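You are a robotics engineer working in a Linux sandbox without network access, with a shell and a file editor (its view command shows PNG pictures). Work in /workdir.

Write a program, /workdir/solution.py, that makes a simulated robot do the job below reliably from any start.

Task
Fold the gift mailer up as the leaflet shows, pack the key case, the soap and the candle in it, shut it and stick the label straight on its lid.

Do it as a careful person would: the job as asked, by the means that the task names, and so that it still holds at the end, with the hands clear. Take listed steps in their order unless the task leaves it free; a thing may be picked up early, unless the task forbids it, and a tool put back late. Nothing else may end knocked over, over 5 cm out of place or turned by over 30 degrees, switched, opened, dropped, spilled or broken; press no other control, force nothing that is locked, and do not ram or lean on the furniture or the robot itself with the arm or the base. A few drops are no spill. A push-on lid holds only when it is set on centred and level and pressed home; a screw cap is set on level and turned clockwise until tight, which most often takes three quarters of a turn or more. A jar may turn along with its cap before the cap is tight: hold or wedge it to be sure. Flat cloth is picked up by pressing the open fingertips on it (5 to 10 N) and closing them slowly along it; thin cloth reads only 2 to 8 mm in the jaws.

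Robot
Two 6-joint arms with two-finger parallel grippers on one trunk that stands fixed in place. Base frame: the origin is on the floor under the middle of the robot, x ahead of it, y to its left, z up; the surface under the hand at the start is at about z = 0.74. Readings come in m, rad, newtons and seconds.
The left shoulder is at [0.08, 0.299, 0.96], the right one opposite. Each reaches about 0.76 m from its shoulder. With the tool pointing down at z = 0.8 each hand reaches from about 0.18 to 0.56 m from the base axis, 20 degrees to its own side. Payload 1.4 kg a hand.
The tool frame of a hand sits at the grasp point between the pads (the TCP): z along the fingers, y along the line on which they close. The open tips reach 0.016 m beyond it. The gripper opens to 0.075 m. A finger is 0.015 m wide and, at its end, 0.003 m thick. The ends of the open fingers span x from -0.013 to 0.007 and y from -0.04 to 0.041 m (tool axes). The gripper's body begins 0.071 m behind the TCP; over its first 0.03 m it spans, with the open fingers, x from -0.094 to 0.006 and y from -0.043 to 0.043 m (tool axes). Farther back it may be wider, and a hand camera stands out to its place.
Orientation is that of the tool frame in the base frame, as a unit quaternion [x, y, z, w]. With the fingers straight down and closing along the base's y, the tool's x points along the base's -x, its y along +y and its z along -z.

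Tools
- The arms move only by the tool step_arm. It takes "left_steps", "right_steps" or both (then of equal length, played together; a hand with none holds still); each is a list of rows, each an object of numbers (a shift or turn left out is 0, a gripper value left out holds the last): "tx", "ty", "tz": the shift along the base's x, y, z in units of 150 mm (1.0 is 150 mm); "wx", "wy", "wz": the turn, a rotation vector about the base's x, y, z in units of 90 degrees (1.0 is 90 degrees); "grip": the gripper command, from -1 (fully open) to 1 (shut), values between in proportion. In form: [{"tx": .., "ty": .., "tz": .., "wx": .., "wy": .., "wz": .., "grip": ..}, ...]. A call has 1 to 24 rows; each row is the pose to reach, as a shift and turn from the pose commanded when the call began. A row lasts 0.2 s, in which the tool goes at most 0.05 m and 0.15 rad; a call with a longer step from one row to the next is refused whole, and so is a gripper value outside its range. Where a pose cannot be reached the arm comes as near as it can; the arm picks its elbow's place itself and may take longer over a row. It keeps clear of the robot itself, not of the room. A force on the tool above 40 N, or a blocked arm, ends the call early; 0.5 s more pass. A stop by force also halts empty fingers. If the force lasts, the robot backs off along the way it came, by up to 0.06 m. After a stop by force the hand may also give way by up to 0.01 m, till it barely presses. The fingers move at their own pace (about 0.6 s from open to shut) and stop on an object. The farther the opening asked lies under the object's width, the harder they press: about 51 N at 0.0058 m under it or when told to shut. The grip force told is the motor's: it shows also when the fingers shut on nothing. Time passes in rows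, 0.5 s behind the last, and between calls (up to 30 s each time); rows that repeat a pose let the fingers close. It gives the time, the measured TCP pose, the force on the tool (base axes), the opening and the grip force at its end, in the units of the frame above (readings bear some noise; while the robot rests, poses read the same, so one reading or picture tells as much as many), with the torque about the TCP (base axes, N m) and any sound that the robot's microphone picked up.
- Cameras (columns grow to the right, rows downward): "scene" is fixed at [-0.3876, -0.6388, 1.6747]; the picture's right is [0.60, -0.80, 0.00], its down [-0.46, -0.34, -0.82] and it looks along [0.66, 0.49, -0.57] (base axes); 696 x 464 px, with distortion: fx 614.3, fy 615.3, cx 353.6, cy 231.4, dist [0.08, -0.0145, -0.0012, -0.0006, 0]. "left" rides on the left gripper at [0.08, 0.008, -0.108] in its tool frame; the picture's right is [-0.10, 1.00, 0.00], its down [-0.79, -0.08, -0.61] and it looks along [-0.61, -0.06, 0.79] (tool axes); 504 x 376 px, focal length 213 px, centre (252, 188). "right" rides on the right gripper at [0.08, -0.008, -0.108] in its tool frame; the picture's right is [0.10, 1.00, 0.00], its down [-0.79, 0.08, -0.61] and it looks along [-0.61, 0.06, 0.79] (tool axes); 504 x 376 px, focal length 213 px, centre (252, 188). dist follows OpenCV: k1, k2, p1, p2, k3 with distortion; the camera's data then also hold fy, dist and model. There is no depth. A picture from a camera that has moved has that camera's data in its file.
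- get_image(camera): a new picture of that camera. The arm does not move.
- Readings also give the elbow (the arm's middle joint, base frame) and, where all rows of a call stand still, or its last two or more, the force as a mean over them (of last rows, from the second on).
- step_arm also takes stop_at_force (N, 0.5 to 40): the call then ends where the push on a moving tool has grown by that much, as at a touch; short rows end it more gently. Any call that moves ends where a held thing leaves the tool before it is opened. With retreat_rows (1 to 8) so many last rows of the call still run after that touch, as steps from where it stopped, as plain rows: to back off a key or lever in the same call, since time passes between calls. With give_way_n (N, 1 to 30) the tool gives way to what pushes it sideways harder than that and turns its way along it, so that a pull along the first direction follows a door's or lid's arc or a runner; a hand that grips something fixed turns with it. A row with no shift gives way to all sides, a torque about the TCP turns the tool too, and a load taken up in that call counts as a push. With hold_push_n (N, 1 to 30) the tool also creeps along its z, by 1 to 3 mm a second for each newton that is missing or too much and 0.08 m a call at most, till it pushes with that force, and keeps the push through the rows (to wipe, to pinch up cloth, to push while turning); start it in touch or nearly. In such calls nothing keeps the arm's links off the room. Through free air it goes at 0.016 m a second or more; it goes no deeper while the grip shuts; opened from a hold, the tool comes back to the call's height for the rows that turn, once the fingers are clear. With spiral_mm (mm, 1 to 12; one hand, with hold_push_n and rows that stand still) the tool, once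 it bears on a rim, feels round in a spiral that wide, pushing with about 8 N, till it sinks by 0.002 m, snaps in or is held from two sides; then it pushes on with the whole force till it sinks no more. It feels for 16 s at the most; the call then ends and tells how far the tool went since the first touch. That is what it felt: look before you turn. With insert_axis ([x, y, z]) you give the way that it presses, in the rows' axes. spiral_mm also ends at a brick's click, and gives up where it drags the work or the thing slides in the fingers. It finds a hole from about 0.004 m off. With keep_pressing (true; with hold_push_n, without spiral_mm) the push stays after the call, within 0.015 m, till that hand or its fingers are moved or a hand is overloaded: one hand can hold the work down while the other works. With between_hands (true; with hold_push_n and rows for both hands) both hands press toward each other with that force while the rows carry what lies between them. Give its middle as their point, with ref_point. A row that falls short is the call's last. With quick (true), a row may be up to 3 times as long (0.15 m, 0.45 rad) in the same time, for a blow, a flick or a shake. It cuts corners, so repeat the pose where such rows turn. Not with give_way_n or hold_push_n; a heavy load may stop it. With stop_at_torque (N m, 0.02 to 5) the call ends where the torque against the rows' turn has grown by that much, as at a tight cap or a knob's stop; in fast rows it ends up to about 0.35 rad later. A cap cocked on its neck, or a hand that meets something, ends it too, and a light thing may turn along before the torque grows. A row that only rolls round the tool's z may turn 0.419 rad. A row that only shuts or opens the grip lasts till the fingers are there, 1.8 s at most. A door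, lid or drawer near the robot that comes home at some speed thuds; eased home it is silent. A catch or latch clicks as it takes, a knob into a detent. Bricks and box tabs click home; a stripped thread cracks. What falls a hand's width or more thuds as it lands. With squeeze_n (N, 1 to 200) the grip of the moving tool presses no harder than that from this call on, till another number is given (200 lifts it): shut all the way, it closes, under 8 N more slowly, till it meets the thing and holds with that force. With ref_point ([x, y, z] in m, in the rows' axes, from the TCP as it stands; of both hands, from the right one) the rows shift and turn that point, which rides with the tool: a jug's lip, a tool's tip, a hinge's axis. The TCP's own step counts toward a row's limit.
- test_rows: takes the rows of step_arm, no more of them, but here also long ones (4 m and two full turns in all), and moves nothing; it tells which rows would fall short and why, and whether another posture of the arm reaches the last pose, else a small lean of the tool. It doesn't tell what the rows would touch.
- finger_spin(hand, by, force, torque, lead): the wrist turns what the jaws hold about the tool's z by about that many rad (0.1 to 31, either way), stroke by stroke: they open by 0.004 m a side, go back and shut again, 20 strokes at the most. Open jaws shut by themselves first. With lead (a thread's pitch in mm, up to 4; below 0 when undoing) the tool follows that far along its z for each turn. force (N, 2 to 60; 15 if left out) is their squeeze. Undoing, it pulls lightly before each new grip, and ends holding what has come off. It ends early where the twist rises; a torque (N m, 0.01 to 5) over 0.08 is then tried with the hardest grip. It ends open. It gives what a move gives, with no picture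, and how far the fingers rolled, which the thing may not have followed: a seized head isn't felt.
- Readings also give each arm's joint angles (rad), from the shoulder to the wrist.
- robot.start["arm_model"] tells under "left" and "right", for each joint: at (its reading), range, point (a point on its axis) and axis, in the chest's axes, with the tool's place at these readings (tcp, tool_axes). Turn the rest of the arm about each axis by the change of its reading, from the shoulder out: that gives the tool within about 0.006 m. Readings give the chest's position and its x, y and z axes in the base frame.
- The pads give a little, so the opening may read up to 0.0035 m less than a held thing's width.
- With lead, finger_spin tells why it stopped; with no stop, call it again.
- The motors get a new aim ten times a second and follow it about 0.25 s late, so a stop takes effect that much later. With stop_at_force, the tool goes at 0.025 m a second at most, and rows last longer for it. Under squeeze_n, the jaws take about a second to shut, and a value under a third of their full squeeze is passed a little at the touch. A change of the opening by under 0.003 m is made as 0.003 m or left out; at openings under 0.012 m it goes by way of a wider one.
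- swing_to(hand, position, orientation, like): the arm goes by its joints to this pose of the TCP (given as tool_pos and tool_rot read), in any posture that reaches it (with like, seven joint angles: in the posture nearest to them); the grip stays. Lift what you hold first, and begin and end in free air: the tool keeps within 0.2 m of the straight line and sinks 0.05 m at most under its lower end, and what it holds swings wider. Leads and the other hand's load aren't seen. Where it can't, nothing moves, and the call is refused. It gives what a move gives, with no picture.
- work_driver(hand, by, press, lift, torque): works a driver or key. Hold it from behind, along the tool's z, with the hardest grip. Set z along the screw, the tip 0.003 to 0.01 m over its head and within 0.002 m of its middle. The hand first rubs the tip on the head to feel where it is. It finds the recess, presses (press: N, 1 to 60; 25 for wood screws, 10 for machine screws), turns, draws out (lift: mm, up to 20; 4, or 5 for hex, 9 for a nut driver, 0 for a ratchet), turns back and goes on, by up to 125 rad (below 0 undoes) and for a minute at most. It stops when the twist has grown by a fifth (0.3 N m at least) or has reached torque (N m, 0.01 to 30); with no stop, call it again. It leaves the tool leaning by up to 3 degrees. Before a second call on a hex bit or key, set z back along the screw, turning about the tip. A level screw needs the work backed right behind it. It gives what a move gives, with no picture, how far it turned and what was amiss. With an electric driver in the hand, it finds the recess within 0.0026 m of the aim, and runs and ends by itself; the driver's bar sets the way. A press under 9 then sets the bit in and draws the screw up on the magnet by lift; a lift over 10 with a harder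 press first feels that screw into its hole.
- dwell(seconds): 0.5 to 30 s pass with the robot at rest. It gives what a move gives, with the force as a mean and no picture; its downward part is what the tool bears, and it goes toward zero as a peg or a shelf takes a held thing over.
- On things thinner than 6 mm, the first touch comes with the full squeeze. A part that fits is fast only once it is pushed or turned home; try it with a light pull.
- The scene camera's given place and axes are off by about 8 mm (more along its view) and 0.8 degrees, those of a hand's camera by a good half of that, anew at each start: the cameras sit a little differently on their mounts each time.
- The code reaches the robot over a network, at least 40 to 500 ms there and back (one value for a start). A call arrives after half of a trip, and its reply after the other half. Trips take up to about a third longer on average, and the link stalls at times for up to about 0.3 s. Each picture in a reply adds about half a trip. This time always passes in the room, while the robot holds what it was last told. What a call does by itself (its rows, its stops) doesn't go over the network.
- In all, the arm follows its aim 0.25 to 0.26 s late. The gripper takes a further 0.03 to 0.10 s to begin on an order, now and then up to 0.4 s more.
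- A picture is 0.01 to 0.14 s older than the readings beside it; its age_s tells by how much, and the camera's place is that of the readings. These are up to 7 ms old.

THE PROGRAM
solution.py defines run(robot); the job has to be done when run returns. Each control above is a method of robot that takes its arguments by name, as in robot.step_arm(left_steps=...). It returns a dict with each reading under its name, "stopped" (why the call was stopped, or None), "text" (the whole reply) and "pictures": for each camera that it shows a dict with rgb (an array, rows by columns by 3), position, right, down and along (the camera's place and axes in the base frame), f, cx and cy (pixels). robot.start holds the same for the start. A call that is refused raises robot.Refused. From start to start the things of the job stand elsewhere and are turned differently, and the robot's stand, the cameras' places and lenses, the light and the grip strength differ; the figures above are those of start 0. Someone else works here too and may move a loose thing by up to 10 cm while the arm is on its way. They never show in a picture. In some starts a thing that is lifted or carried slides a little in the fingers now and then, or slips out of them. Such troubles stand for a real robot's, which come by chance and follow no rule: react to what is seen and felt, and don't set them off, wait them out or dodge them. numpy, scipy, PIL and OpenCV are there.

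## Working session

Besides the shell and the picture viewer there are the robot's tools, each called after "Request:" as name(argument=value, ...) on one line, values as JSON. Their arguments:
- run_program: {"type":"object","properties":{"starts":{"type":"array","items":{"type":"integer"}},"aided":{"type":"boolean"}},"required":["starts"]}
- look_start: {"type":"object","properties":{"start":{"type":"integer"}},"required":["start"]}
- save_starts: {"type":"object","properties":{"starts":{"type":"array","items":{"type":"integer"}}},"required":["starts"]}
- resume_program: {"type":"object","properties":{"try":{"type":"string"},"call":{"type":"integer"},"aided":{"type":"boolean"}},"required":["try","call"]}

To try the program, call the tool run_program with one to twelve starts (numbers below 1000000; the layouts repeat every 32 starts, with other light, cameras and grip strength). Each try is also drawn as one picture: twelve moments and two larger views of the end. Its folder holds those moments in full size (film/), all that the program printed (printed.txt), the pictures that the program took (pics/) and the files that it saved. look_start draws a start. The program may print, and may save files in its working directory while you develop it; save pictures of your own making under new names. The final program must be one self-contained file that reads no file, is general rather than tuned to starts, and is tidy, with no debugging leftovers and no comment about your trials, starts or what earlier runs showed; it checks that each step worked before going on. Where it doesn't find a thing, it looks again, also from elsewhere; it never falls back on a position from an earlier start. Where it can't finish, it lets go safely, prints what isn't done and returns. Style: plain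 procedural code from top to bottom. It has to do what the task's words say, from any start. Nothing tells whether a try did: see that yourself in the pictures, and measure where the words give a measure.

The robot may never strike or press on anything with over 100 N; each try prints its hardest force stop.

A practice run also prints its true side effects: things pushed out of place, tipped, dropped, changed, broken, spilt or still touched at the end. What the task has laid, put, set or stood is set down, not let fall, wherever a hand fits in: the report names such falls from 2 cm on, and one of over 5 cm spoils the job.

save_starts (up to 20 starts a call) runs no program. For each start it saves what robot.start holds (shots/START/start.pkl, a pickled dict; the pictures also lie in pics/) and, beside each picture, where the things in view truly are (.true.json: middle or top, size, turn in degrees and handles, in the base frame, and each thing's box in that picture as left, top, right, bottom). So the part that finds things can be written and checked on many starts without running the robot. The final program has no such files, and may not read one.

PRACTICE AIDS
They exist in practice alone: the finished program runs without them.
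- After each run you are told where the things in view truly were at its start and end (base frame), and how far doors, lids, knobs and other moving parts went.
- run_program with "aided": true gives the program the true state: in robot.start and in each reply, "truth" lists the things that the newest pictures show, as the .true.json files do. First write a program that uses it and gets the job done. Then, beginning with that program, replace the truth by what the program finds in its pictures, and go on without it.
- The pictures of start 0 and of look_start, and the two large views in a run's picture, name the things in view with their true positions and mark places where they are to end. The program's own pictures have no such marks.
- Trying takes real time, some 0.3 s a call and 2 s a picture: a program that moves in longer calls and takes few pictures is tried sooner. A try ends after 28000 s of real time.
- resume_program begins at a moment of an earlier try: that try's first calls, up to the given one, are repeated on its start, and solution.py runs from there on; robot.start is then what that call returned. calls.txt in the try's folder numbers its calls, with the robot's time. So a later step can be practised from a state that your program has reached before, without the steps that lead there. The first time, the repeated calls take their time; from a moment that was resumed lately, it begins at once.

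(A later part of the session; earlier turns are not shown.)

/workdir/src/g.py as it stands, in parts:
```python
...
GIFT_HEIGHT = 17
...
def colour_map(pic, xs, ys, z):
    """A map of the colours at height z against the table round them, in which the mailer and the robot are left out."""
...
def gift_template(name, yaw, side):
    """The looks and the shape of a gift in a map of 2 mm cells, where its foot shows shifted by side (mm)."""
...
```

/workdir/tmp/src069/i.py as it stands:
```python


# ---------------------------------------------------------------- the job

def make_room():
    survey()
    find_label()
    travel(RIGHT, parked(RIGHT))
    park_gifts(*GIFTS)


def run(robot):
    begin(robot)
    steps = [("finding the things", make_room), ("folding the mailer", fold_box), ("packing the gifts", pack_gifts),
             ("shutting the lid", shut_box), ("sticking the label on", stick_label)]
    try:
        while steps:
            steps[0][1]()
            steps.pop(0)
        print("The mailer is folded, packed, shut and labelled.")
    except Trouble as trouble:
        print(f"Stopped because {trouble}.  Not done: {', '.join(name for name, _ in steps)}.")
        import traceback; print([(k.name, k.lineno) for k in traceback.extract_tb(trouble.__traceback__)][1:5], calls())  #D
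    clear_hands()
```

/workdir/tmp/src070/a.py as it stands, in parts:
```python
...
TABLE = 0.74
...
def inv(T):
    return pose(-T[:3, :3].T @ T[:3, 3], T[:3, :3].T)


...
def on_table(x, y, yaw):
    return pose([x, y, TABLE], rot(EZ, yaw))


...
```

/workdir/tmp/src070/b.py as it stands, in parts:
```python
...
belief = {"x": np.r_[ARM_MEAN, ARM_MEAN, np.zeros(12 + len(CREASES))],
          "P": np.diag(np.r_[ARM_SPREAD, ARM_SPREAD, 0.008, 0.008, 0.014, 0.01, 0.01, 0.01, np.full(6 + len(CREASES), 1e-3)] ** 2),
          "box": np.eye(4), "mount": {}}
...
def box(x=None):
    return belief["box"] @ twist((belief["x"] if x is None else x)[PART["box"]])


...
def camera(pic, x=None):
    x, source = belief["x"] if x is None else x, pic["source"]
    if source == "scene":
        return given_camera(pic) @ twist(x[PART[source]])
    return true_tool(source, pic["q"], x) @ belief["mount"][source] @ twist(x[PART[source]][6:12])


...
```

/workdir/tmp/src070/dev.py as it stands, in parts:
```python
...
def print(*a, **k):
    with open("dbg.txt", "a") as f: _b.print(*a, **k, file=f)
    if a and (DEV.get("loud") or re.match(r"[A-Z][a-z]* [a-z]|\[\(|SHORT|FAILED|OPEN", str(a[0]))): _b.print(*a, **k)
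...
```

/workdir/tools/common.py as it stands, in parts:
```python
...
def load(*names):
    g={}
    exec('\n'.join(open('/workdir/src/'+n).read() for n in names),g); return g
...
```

View /workdir/tmp/m.png

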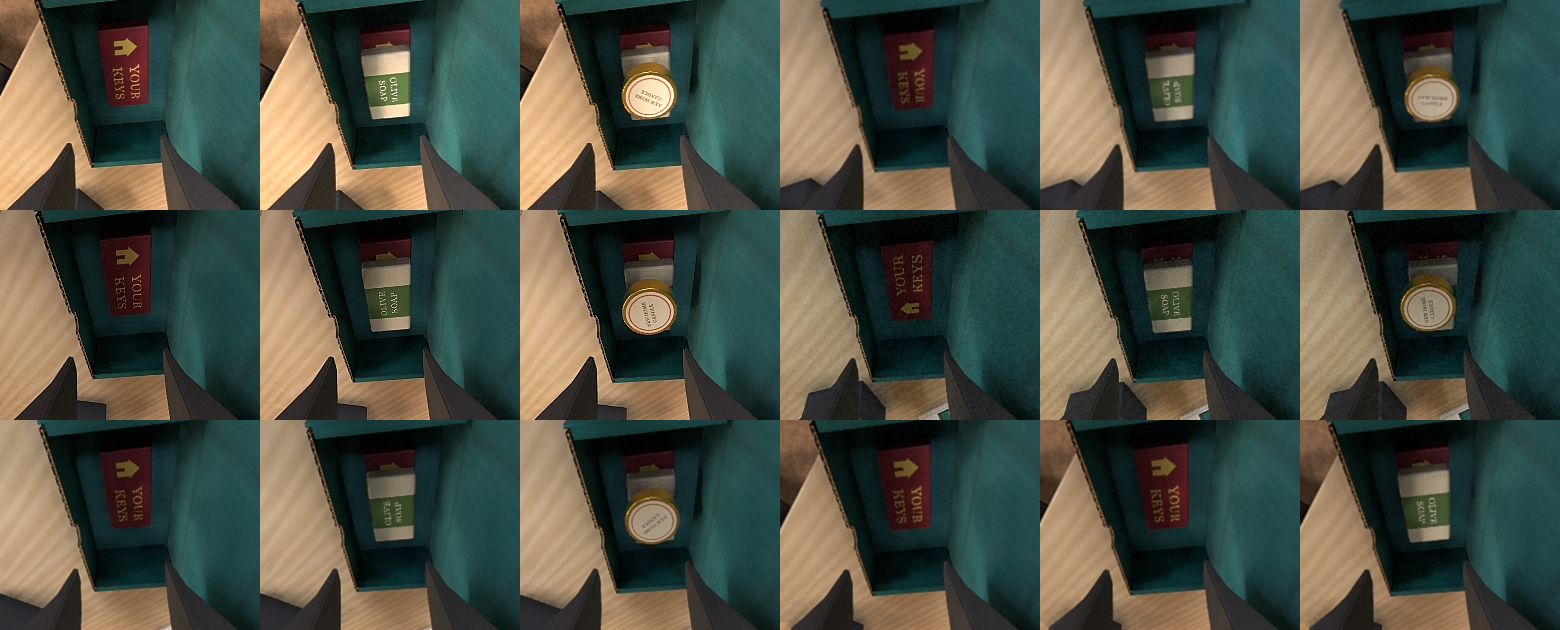

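```bash
cd /workdir && cat tools/final.sh && wc -l src/*.py && cat src/i.py && cat src/g.py
```

```text
#!/bin/bash
# tidy build
cd /workdir/src; cat a.py b.py c.py d.py e.py f.py g.py h.py i.py | grep -v '#D$' > ../solution.py; cd ..; python3 -m py_compile solution.py && python3 tools/lint.py
   223 src/a.py
   296 src/b.py
    27 src/box.py
   232 src/c.py
   172 src/calib.py
   424 src/d.py
    81 src/dev.py
   251 src/e.py
   137 src/f.py
   208 src/g.py
   178 src/h.py
    25 src/i.py
    68 src/kin.py
   122 src/mot.py
   102 src/mot0.py
     4 src/p.py
    17 src/p1.py
    20 src/p2.py
    15 src/p3.py
    25 src/pdrop.py
     1 src/saved.py
    86 src/vis0.py
  2714 total


# ---------------------------------------------------------------- the job

def make_room():
    """Find everything, and set the gifts aside where the unfolded blank will not sweep them."""
    survey()
    find_label()
    travel(RIGHT, parked(RIGHT))
    park_gifts(*GIFTS)


def run(robot):
    begin(robot)
    steps = [("finding the things", make_room), ("folding the mailer", fold_box), ("packing the gifts", pack_gifts),
             ("shutting the lid", shut_box), ("sticking the label on", stick_label)]
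    try:
        while steps:
            steps[0][1]()
            steps.pop(0)
        print("The mailer is folded, packed, shut and labelled.")
    except Trouble as trouble:
        print(f"Stopped because {trouble}.  Not done: {', '.join(name for name, _ in steps)}.")
        import traceback; print([(k.name, k.lineno) for k in traceback.extract_tb(trouble.__traceback__)][1:5], calls())  #D
    clear_hands()


# ---------------------------------------------------------------- the gifts

GIFT_HEIGHT = 17
GIFT_SIDE = 0.39
# Each gift's half length and half width (mm), the colour of its sides, and the patches on its top.
# A colour is the logarithm of red over green, of green over blue and half that of green, less those of the table.
GIFTS = {"key case": (42.5, 24, (0.75, -0.3, -0.6), [(42.5, 24, (0.65, -0.22, -0.42))]),
         "soap": (37.5, 23, (-0.08, 0, -0.1), [(37.5, 23, (-0.09, -0.1, 0.17)), (18, 23, (-0.33, 0.22, -0.07))]),
         "candle": (27, 27, (0.18, 0.6, -0.3), [(27, 27, (0.1, 0.35, -0.1)), (24, 24, (-0.07, -0.09, 0.2))])}


def colour_map(pic, xs, ys, z):
    """A map of the colours at height z against the table round them, in which the mailer and the robot are left out."""
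    r, g, b = np.log(cv2.GaussianBlur(pic["rgb"].astype(np.float32), (0, 0), 0.6) + 4).transpose(2, 0, 1)
    colours = np.dstack([r - g, g - b, g / 2])
    wood = np.median(colours[(r - b > 0.25) & (r - g > 0.05) & (r - g < 0.4)], 0)
    f = np.dstack([top_view(pic, c, xs, ys, z) for c in (colours - wood).transpose(2, 0, 1)]).astype(np.float32)
    plain = ((abs(f[..., 0]) < 0.07) & (abs(f[..., 1] - 0.08) < 0.15)).astype(np.float32)
    keep = (f[..., 0] + f[..., 1] > -0.35) & (top_view(pic, pic["teal"], xs, ys, z) < 0.22)
    f -= cv2.blur(np.nan_to_num(f) * plain[..., None], (35, 35)) / (cv2.blur(plain, (35, 35))[..., None] + 0.02)
    return np.where(keep[..., None], np.clip(f, -0.6, (0.8, 0.8, 0.25)), 0).astype(np.float32)


def gift_template(name, yaw, side):
    """The looks and the shape of a gift in a map of 2 mm cells, where its foot shows shifted by side (mm)."""
    length, width, side_colour, patches = GIFTS[name]
    xy = np.dstack(np.mgrid[-70:71:2, -70:71:2])

    def cover(a, b, shift=0):
        u, v = np.abs((xy - shift) @ rot(EZ, yaw)[:2, :2]).transpose(2, 0, 1)
        return np.clip(0.5 + (a - np.hypot(u, v) if length == width else np.minimum(a - u, b - v)) / 2.5, 0, 1)
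    shape = np.max([cover(length, width, t * side) for t in (0, 0.33, 0.67, 1)], 0)
    image = shape[..., None] * side_colour
    for a, b, colour in patches:
        image += cover(a, b)[..., None] * (colour - image)
    return image.astype(np.float32), shape.astype(np.float32)


def match_gift(pic, name, centre, span, floor, yaws):
    """The score, place and yaw of the best match for a gift within span of centre."""
    z, eye, scores = TABLE + (floor + GIFT_HEIGHT) / 1000, camera(pic)[:3, 3], []
    steps = 0.002 * np.arange(-35 - int(span / 0.002), 36 + int(span / 0.002))
    f = colour_map(pic, centre[0] + steps, centre[1] + steps, z)
    for yaw in yaws[:1] if name == "candle" else yaws:
        image, shape = gift_template(name, yaw, (eye[:2] - centre) * GIFT_HEIGHT / (eye[2] - z))
        counts = shape if floor else cv2.dilate(shape, np.ones((7, 7)))
        gain = 2 * cv2.matchTemplate(f, image, cv2.TM_CCORR) - cv2.matchTemplate((f * f).sum(2), counts, cv2.TM_CCORR)
        scores.append(gain / (image * image).sum())
    k, i, j = np.unravel_index(np.argmax(scores), np.shape(scores))
    return np.max(scores), *(centre + steps[[i + 35, j + 35]]), yaws[k]


def see_gift(pic, name, centre, span, floor=0):
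    """The pose of a gift that lies within span of centre, floor mm above the table, or None."""
    n = int(np.ceil(span / 0.1))
    tiles = centre + span * (np.mgrid[1 - n:n:2, 1 - n:n:2].reshape(2, -1).T / n)
    _, x, y, yaw = max(match_gift(pic, name, tile, span / n, floor, np.arange(0, 180, 12)) for tile in tiles)
    score, x, y, yaw = match_gift(pic, name, np.array([x, y]), 0.012, floor, yaw + np.arange(-10, 11, 2))
    pic["score"] = score  #D
    return raised(on_table(x, y, yaw), floor) if score > 0.36 else None


def find_gifts(*names):
    """Look for gifts on the left half of the table, from more and more places."""
    missing = set(names)
    for view in (None, (0.42, 0.33, 5), (0.53, 0.33, 25), (0.31, 0.33, 0), (0.39, 0.5, 10), (0.5, 0.47, 25),
                 (0.35, 0.12, 0), (0.5, 0.12, 20)):
        if not missing:
            return
        if view:
            travel(LEFT, pointing((*view[:2], 0.97), 0, view[2], 0), jaws=75)
        pic = picture(LEFT)
        for name in sorted(missing):
            G = see_gift(pic, name, np.array([0.46, 0.33]), 0.3)
            if G is not None and (abs((inv(box()) @ G)[:2, 3]) > (0.09, 0.055)).any():
                state["gifts"][name] = G
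                missing.remove(name)
    if missing:
        raise Trouble(f"the {min(missing)} is not to be seen")


def gift_grip(name):
    """The best grip across a gift that the left arm can reach, in the room and in the gift's frame, and its lean."""
    G, options = state["gifts"][name], []
    others = [T[:3, 3] for other, T in state["gifts"].items() if other != name and T is not None]
    for turn in range(0, 360, 15 if name == "candle" else 180):
        for lean, skew, shift in ((15, 0, 0), (25, 0, 0), (35, 0, 0), (42, 0, 0), (0, 0, 0), (-15, 0, 0), (0, 20, 0), (0, -20, 0),
                                  *[(far, skew, 5 + abs(skew) / 2.5) for far in (42, 48) for skew in (0, 12, -12, 25, -25)]):
            at = (0 if name == "candle" else shift, 0, 6)
            T = G @ about((0, 0, 0), EZ, turn) @ hand(RIGHT, at, skew, lean)
            if min(slack(LEFT, T), slack(LEFT, raised(T, 70))) > 0.12:
                fingers = apply(T, [(0, -0.04, 0.016), (0, 0.04, 0.016)])
                room = min([0.07] + [np.linalg.norm(p - finger) for p in others for finger in fingers])
                cost = max(lean, 45 - lean * 2) + abs(skew) + 5 * abs(inverse(LEFT, T)[5]) - 1000 * room
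                options.append((cost, T, hand(RIGHT, at, 0, lean), lean))
    if not options:
        raise Trouble(f"the {name} is out of reach")
    return min(options, key=lambda option: option[0])[1:]


def holds_gift(name):
    return -6 < opening(LEFT) - 2 * GIFTS[name][1] < 6


def pick_gift(name, height):
    """Lift a gift so many mm off the table.  Gives the hand's pose in the gift's frame."""
    for attempt in range(8):
        if state["gifts"].get(name) is None:
            find_gifts(name)
        above = raised(gift_grip(name)[0], 70)
        travel(LEFT, raised(above, 30) if slack(LEFT, raised(above, 30)) > 0.1 else above, above, jaws=75)
        state["gifts"][name] = see_gift(picture(LEFT), name, state["gifts"][name][:2, 3], 0.1)
        if state["gifts"][name] is None:
            continue
        T, grip, _ = gift_grip(name)
        far, wide = distance(raised(T, 70), above)
        if far > 0.025 or wide > 0.6:
            continue
        go(LEFT, raised(T, 40), raised(T, 22), step=20)
        G = see_gift(picture(LEFT), name, state["gifts"][name][:2, 3], 0.1)
        print("low", G is not None and "%.0f" % (1000 * distance(G, state["gifts"][name])[0]), end=" ")  #D
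        # A gift that lies tilted seems to shift between the two views without having moved.
        if G is None or distance(G, state["gifts"][name])[0] < 0.01 * (1 + attempt):
            go(LEFT, T, step=6)
            print("dz%.0f" % (1000 * (tip(where(LEFT))[2] - tip(T)[2])), end=" ")  #D
        if tip(where(LEFT))[2] < tip(T)[2] + 0.007:
            settle(LEFT, T)
            set_jaws(LEFT, 0, squeeze_n=30)
        print(name[:3], "%.0f" % opening(LEFT), end=" ")  #D
        if holds_gift(name):
            go(LEFT, raised(T, 20), raised(T, height), step=15)
            if holds_gift(name):
                return grip
        set_jaws(LEFT, 75)
        go(LEFT, raised(T, 70))
    raise Trouble(f"the {name} could not be picked up")


def set_gift_down(name, T):
    """Lower the gift until it bears on something, and let go.  False if it was lost on the way."""
    held = holds_gift(name)
    if held:
        go(LEFT, raised(T, 5), step=12)
        settle(LEFT, raised(T, 4))
        feel_down(LEFT, 12)
        held = holds_gift(name)
        set_jaws(LEFT, opening(LEFT) + 5, squeeze_n=200)
        go(LEFT, raised(T, 22), raised(T, 26), (raised(T, 50), 30), raised(T, 100), step=12)
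    return held


def park_gift(name):
    """Set a gift down in a free place farther to the left, where it lies along the arm."""
    grip, start = pick_gift(name, 32), spot(state["gifts"][name])
    others = [spot(G) for other, G in state["gifts"].items() if other != name and G is not None]
    places = [on_table(x, y, np.angle(0.06 - x + 1j * (0.3 - y), True))
              for x in max(0.35, state["edge"] + 0.04) + np.arange(0, 0.16, 0.05) for y in (0.455, 0.51, 0.565)]
    G = max((G for G in places if min(slack(LEFT, G @ grip), slack(LEFT, raised(G @ grip, 100))) > 0.1),
            key=lambda G: min([0.115] + [abs(spot(G) - other) for other in others]) - 0.02 * abs(spot(G) - start))
    go(LEFT, raised(G @ grip, 32), step=20)
    state["gifts"][name] = G if set_gift_down(name, G @ grip) else None


def park_gifts(*names):
    """Move these gifts if they lie in the mailer's way, or so that the grip on them would not fit into it."""
    for _ in range(12):
        find_gifts(*[name for name in names if state["gifts"].get(name) is None])
        awkward = [name for name in names if state["gifts"][name][1, 3] < GIFT_SIDE + 0.04 or not 15 <= gift_grip(name)[2] <= 42]
        if not awkward:
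            return
        park_gift(max(awkward, key=lambda name: state["gifts"][name][1, 3]))
    raise Trouble("the gifts could not be moved out of the way")


def pack(name, floor):
    """Lay a gift in the middle of the mailer, on what lies there already up to the height floor (mm)."""
    for _ in range(4):
        park_gifts(name)
        grip = pick_gift(name, 70)

        def at(x, y, z):
            return box() @ offset(x, y, z) @ about((0, 0, 0), EZ, 180) @ pose([-tip(grip)[0], 0, 0]) @ grip
        find_box("scene", RIGHT)
        travel(LEFT, at(-190, 170, 190), at(-150, 0, 190))
        go(LEFT, at(-70, -10, 140), at(0, -5, 110))
        settle(LEFT, at(0, 0, 90))
        laid = set_gift_down(name, at(0, 0, floor))
        go(LEFT, (at(-20, -10, 130), 60))
        pic = picture(LEFT); G = see_gift(pic, name, box()[:2, 3], 0.05, floor); print("IN %.2f" % pic["score"], G is not None and np.round(1000 * (inv(box()) @ G)[:2, 3]), end=" ")  #D
        fell_in = not laid and see_gift(picture(LEFT), name, box()[:2, 3], 0.05, floor) is not None
        print("packed", laid, end=" "); gt(name)  #D
        go(LEFT, at(-70, -10, 150), at(-150, 0, 190), at(-190, 170, 190))
        state["gifts"][name] = None
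        if laid or fell_in:
            return
    raise Trouble(f"the {name} is not in the mailer")


def pack_gifts():
    """The mailer is turned along the left arm for this, so that its open lid is clear of the wrist."""
    slide(LEFT, on_table(0.42, 0, -42))
    let_go(LEFT)
    travel(LEFT, parked(LEFT))
    for level, name in enumerate(GIFTS):
        pack(name, 3 + level * GIFT_HEIGHT)
    mark("packed")  #D
```

```bash
cd /workdir && cat tmp/s18.py && ls -la tmp/inbox.pkl && cat src/c.py && grep -n "def clear_hands" -A25 src/*.py | head -50
```

```text
import sys,glob; sys.path.insert(0,'/workdir/tools')
from common import *
from mont import mont
import builtins
g=load('a.py','b.py','c.py','d.py','g.py','dev.py');globals().update({k:v for k,v in g.items() if not k.startswith('__')});print=builtins.print
DATA=[]
for run in sorted(glob.glob('/workdir/runs/070_start*')):
    L,M,n0=pickle.load(open(run+'/log.pkl','rb'))
    n,(st,b,dv)=M['packed'];belief.update(b)
    out=[]
    for i in range(M['rolled2'][0],n):
        if L[i][2]=='left' and L[i-1][0]=='step_arm':
            last=L[i-1][1]; p=apply(inv(box()),last['left_tool_pos'])
            if abs(p[0])<0.05 and abs(p[1])<0.05 and 0.12<p[2]<0.17:
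                pic=prepare(LEFT,L[i][1]['pictures']['left'],last)
                if out and out[-1][0]>i-3: continue
                out.append((i,pic))
    DATA.append((run[-3:],b,[p for _,p in out]))
pickle.dump(DATA,open('/workdir/tmp/inbox.pkl','wb'))
ims=[]
for name,b,pics in DATA[:6]:
    for p in pics[:3]: ims.append(cv2.convertScaleAbs(p['rgb'][20:230,130:390,::-1],alpha=1.3))
cv2.imwrite('/workdir/tmp/m.png',mont(ims,6)); print([len(d[2]) for d in DATA])
-rw-r--r-- 1 agent agent 77718804 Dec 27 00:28 tmp/inbox.pkl

# ---------------------------------------------------------------- moving and looking

class Trouble(Exception):
    """A step did not work."""


class Dropped(Trouble):
    """The mailer has slipped out of a hand."""


state = {"robot": None, "now": None, "aim": {}, "jaws": {LEFT: 75, RIGHT: 75}, "adrift": {},
         "holders": [], "heard": "", "gifts": {}, "slipped": []}


def begin(robot):
    state["robot"], state["now"] = robot, robot.start
    for s, word in NAME.items():
        state["aim"][s] = reading(s)
        belief["mount"][s] = inv(reading(s)) @ given_camera(robot.start["pictures"][word])


def reading(s):
    now = state["now"]
    return pose(now[NAME[s] + "_tool_pos"], Rotation.from_quat(now[NAME[s] + "_tool_rot"]).as_matrix())


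def where(s):
    return true_tool(s, inverse(s, reading(s)))


def aimed(s):
    return true_tool(s, inverse(s, state["aim"][s]))


def opening(s):
    return 1000 * state["now"][NAME[s] + "_opening"]


def force(s):
    return np.array(state["now"][NAME[s] + "_wrist_force"])


def tip(T):
    return apply(T, TIP)


def raised(T, mm):
    return offset(0, 0, mm) @ T


def backed(T, mm):
    return T @ offset(0, 0, -mm)


def hand(s, at, cam, lean=0, tilt=0, point=(1, 0, 16)):
    """The pose that puts a point of the hand at a place (both mm), told for the right hand and mirrored for the left.

    The camera's side faces the azimuth cam; the hand leans toward that side, then tilts toward its -y finger.
    """
    R = frame(-EZ, rot(EZ, cam) @ EX) @ rot(EX, tilt) @ rot(EY, -lean)
    return np.diag([s, 1, 1, 1]) @ pose((np.array(at) - R @ point) / 1000, R) @ np.diag([1, s, 1, 1])


def command_for(s, T):
    q = motor_angles(s, T)
    if q is None or (q < Q_LOW - 0.15).any() or (q > Q_HIGH + 0.15).any():
        raise Trouble(f"the {NAME[s]} hand cannot reach {np.round(tip(T), 2)}")
    return forward(s, np.clip(q, Q_LOW, Q_HIGH))[0]


def row(s, command, jaws):
    now = state["aim"][s]
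    shift = (command[:3, 3] - now[:3, 3]) / 0.15
    turn = Rotation.from_matrix(command[:3, :3] @ now[:3, :3].T).as_rotvec() / (np.pi / 2)
    values = [*shift, *turn, np.clip(1 - jaws / 37.5, -1, 1)]
    return dict(zip(("tx", "ty", "tz", "wx", "wy", "wz", "grip"), map(float, values)))


def order(control, **arguments):
    try:
        state["now"] = getattr(state["robot"], control)(**arguments)
    except state["robot"].Refused as why:
        raise Trouble(f"the robot refused a move ({why})")
    state["heard"] += str(state["now"].get("heard", ""))
    return state["now"]


def play(paths, **options):
    """Run equally long lists of (command, opening), one for each hand that moves."""
    hitches = 0
    while next(iter(paths.values())):
        reply = order("step_arm", **{NAME[s] + "_steps": [row(s, *step) for step in path[:24]] for s, path in paths.items()}, **options)
        ended = re.search(r"row (\d+)", reply["text"]) if reply["stopped"] else re.search(r"out of reach.*?row (\d+)", reply["text"])
        done, missing = min(int(ended.group(1)) if ended else 24, len(next(iter(paths.values())))), 0
        for s, path in paths.items():
            before, (state["aim"][s], state["jaws"][s]) = path[done - 2][0] if done > 1 else state["aim"][s], path[done - 1]
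            short = re.search(NAME[s] + r" hand out of reach.*?short by ([\d.]+) m and ([\d.]+) rad", reply["text"])
            if short:
                shares = np.array(short.groups(), float) / np.add(distance(before, state["aim"][s]), (0.001, 0.004))
                state["aim"][s], state["adrift"][s] = between(state["aim"][s], before, min(shares.max(), 1)), True
                missing = max(missing, float(short.group(1)))
        paths = {s: path[done:] for s, path in paths.items()}
        goals = {s: path[0][0] if path else state["aim"][s] for s, path in paths.items()}
        if reply["stopped"]:
            jolt = all(distance(reading(s), state["aim"][s])[0] < 0.012 and np.linalg.norm(force(s)) < 12 for s in NAME)
            state["aim"], state["adrift"] = {s: reading(s) for s in NAME}, {}
            if "left the tool" not in reply["stopped"] and (hitches or not jolt):
                raise Trouble(reply["stopped"])
        holders = [s for s in state["holders"] if state["jaws"][s] == 0]
        state["holders"] = [s for s in holders if opening(s) > 1]
        if state["holders"] != holders:
            raise Dropped("the mailer slipped out of the fingers")
        hitches += bool(ended)
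        if missing > 0.009 or hitches > 8:
            raise Trouble("an arm cannot get to where it is needed")
        if reply["stopped"] or (ended and next(iter(paths.values()))):
            paths = {s: [(between(state["aim"][s], goals[s], t), state["jaws"][s]) for t in (0.3, 0.6)] + path for s, path in paths.items()}


def move(ways, step=30, turn=7, **options):
    """Move the hands in step through waypoints, each a pose or (pose, opening), in rows of so many mm and degrees."""
    at = {s: (aimed(s), state["jaws"][s]) for s in ways}
    paths = {s: [] for s in ways}
    for k in range(max(map(len, ways.values()))):
        to = {s: way[min(k, len(way) - 1)] for s, way in ways.items()}
        to = {s: w if isinstance(w, tuple) else (w, at[s][1]) for s, w in to.items()}
        far, wide = np.max([distance(at[s][0], to[s][0]) for s in ways], 0)
        n = max(1, int(np.ceil(max(1000 * far / step, np.degrees(wide) / turn))))
        for s in ways:
            paths[s] += [(command_for(s, between(at[s][0], to[s][0], t)), at[s][1] + t * (to[s][1] - at[s][1]))
                         for t in np.arange(1, n + 1) / n]
        at = to
    play(paths, **options)


def go(s, *way, **options):
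    move({s: way}, **options)


def travel(s, *way, jaws=None):
    """Go through free air by the joints, which never asks for a posture that the arm cannot take."""
    q, path = inverse(s, state["aim"][s]), []
    for T in way:
        goal = inverse(s, command_for(s, T))
        fine = [forward(s, q + t * (goal - q))[0] for t in np.linspace(0, 1, 9)]
        far, wide = 8 * np.max([distance(A, B) for A, B in zip(fine, fine[1:])], 0)
        n = max(1, int(np.ceil(max(far / 0.04, wide / 0.135))))
        path += [(forward(s, q + t * (goal - q))[0], state["jaws"][s] if jaws is None else jaws) for t in np.arange(1, n + 1) / n]
        q = goal
    play({s: path})
    if state["adrift"].get(s) or distance(reading(s), state["aim"][s])[0] > 0.012:
        resync(s, way[-1])


def set_jaws(s, mm, **options):
    play({s: [(state["aim"][s], mm)]}, **options)


def wait(seconds):
    order("dwell", seconds=seconds)


def resync(s, T):
    """Go to T by an absolute command, after a call in which the robot has shifted the command by itself."""
    C = command_for(s, T)
    order("swing_to", hand=NAME[s], position=C[:3, 3].tolist(), orientation=Rotation.from_matrix(C[:3, :3]).as_quat().tolist())
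    state["aim"][s], state["adrift"][s] = C, False


def settle(s, T, times=2):
    """Correct the command until the fingertips stand where T has them, in spite of the joints' friction."""
    for _ in range(times):
        miss = tip(T) - tip(where(s))
        if np.linalg.norm(miss) > 0.001:
            go(s, pose(0.9 * miss) @ aimed(s))


def steer(goals, **options):
    """Take hands that work against a load to their (pose, opening), by keeping the command ahead by the present lag."""
    lags = {s: np.clip(tip(aimed(s)) - tip(where(s)), -0.028, 0.028) for s in goals}
    move({s: [(pose(lags[s]) @ T, gap)] for s, (T, gap) in goals.items()}, step=7, turn=4, **options)


def feel_down(s, depth, push=4):
    """Lower the hand in small steps until something bears it."""
    for _ in range(int(depth / 3) + 1):
        go(s, raised(aimed(s), -3))
        if tip(where(s))[2] - tip(aimed(s))[2] > 0.002 and force(s)[2] > push:
            return True
    return False


def grip_card(s):
    """Shut the jaws.  True if they hold one layer of card."""
    set_jaws(s, 0)
    if 1.2 < opening(s) < 4.5:
        state["holders"].append(s)
    return s in state["holders"]


def in_jaws(s, name):
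    """Tell the filter that this panel lies flat between the pads of a hand."""
    q, x = inverse(s, reading(s)), belief["x"]

    def miss(x):
        G = inv(box(x) @ panel_poses(bends(x))[name]) @ true_tool(s, q, x)
        return np.array([apply(G, (0, 0, 0.008))[2] - CARD / 2, G[2, 0], G[2, 2]])
    kalman(np.stack([miss(x + e) - miss(x) for e in 1e-5 * np.eye(len(x))], 1) / 1e-5, -miss(x), np.diag([0.001, 0.03, 0.04]) ** 2)


def picture(source):
    name = NAME.get(source, source)
    return prepare(source, state["robot"].get_image(camera=name)["pictures"][name], state["now"])


def look(*sources):
    """Update the belief about the mailer from these cameras; True if any of them saw it as expected."""
    return max(fit_box(picture(source)) for source in sources) > 0


def find_box(*sources):
    """Look at the mailer where it stands free, and search for it if it is not where it was.  Gives the share of its outline that fits."""
    expect_box(box(), 3, 2)
    pics = [picture(source) for source in sources]
    shares = [fit_box(pic) for pic in pics]
    if shares[-1] < 0.6:
        expect_box(match_box(pics), 8, 5)
        shares = [fit_box(pic) for pic in pics]
    if max(shares) < 0.55:
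        raise Trouble("the mailer is not to be seen as it should be")
    return np.mean(shares)
src/d.py:15:def clear_hands():
src/d.py-16-    """Set down what the hands still hold, let go and draw them back."""
src/d.py-17-    for s in sorted(NAME, key=lambda s: s in state["holders"]):
src/d.py-18-        try:
src/d.py-19-            holds = state["jaws"][s] == 0 and opening(s) > 1
src/d.py-20-            if holds and -s not in state["holders"]:
src/d.py-21-                feel_down(s, 1000 * (tip(where(s))[2] - TABLE) - 10)
src/d.py-22-            if holds:
src/d.py-23-                set_jaws(s, opening(s) + 16, squeeze_n=200)
src/d.py-24-            if holds or tip(where(s))[2] < TABLE + 0.14:
src/d.py-25-                go(s, backed(aimed(s), 45), raised(backed(aimed(s), 45), 100))
src/d.py-26-            travel(s, parked(s))
src/d.py-27-        except Trouble as trouble:
src/d.py-28-            print(f"The {NAME[s]} hand could not be drawn back: {trouble}.")
src/d.py-29-
src/d.py-30-
src/d.py-31-def expect_flat(spread=0.3):
src/d.py-32-    for name in CREASES:
src/d.py-33-        expect_bend(name, 0, spread)
src/d.py-34-
src/d.py-35-
src/d.py-36-def fit_blank(pic):
src/d.py-37-    start, share = match_blank([pic], box()[:2, 3], 0.06, yaw_of(box()) + np.arange(-10, 11, 2))
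src/d.py-38-    return share > 0.1 and fit_box(pic, start) > 0
src/d.py-39-
src/d.py-40-
```

```bash
cd /workdir && cat > tmp/s19.py <<'EOF'
import sys,glob; sys.path.insert(0,'/workdir/tools')
from common import *
import builtins
g=load('a.py','b.py','c.py','d.py','g.py','dev.py');globals().update({k:v for k,v in g.items() if not k.startswith('__')});print=builtins.print
DATA=pickle.load(open('/workdir/tmp/inbox.pkl','rb'))
def mg(pic,name,centre,span,floor,yaws,shade):
    z, eye, scores = TABLE + (floor + GIFT_HEIGHT) / 1000, camera(pic)[:3, 3], []
    steps = 0.002 * np.arange(-35 - int(span / 0.002), 36 + int(span / 0.002))
    f = colour_map(pic, centre[0] + steps, centre[1] + steps, z)
    for yaw in yaws[:1] if name == "candle" else yaws:
        image, shape = gift_template(name, yaw, (eye[:2] - centre) * GIFT_HEIGHT / (eye[2] - z))
        image = image - (shape[...,None]*np.array([0,0,shade])).astype(np.float32)
        gain = 2 * cv2.matchTemplate(f, image, cv2.TM_CCORR) - cv2.matchTemplate((f * f).sum(2), shape, cv2.TM_CCORR)
        scores.append(gain / (image * image).sum())
    k, i, j = np.unravel_index(np.argmax(scores), np.shape(scores))
    return np.max(scores), 1000*(inv(box())@on_table(*(centre + steps[[i + 35, j + 35]]),0))[:2,3]
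for name,b,pics in DATA:
    belief.update(b)
    if len(pics)==4: pics=[pics[0],pics[2],pics[3]]
    s=name+' '
    for sh in (0,0.1,0.2):
      s+='| '
      for gname,k,fl in (('soap',1,20),('soap',0,20),('candle',2,37),('candle',1,37)):
        sc,p=mg(pics[k],gname,box()[:2,3],0.04,fl,np.arange(0,180,6),sh)
        s+='%.2f '%sc
    print(s)
EOF
python3 tmp/s19.py
```

```text
204 | 0.40 0.00 0.59 0.00 | 0.53 0.00 0.55 0.00 | 0.55 0.00 0.45 0.03 
205 | 0.28 0.00 0.63 0.00 | 0.51 0.00 0.63 0.00 | 0.60 0.00 0.56 0.05 
206 | 0.30 0.00 0.47 0.00 | 0.50 0.00 0.55 0.06 | 0.62 0.00 0.56 0.11 
207 | 0.14 0.00 0.51 0.02 | 0.43 0.00 0.60 0.09 | 0.63 0.00 0.61 0.15 
208 | 0.15 0.00 0.56 0.05 | 0.45 0.00 0.64 0.12 | 0.64 0.00 0.64 0.18 
209 | 0.36 0.00 0.59 0.00 | 0.51 0.00 0.52 0.00 | 0.57 0.00 0.40 0.02 
210 | 0.21 0.00 0.51 0.03 | 0.46 0.00 0.58 0.09 | 0.60 0.00 0.58 0.13 
211 | 0.18 0.00 0.59 0.01 | 0.43 0.00 0.66 0.07 | 0.59 0.00 0.65 0.13 
212 | 0.21 0.00 0.48 0.00 | 0.43 0.00 0.55 0.03 | 0.58 0.00 0.54 0.07 
213 | 0.24 0.00 0.60 0.01 | 0.49 0.00 0.67 0.07 | 0.63 0.00 0.65 0.14 
214 | 0.23 0.00 0.61 0.00 | 0.54 0.00 0.65 0.03 | 0.70 0.00 0.60 0.10 
215 | 0.18 0.00 0.59 0.00 | 0.42 0.00 0.63 0.01 | 0.57 0.00 0.60 0.05 
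```

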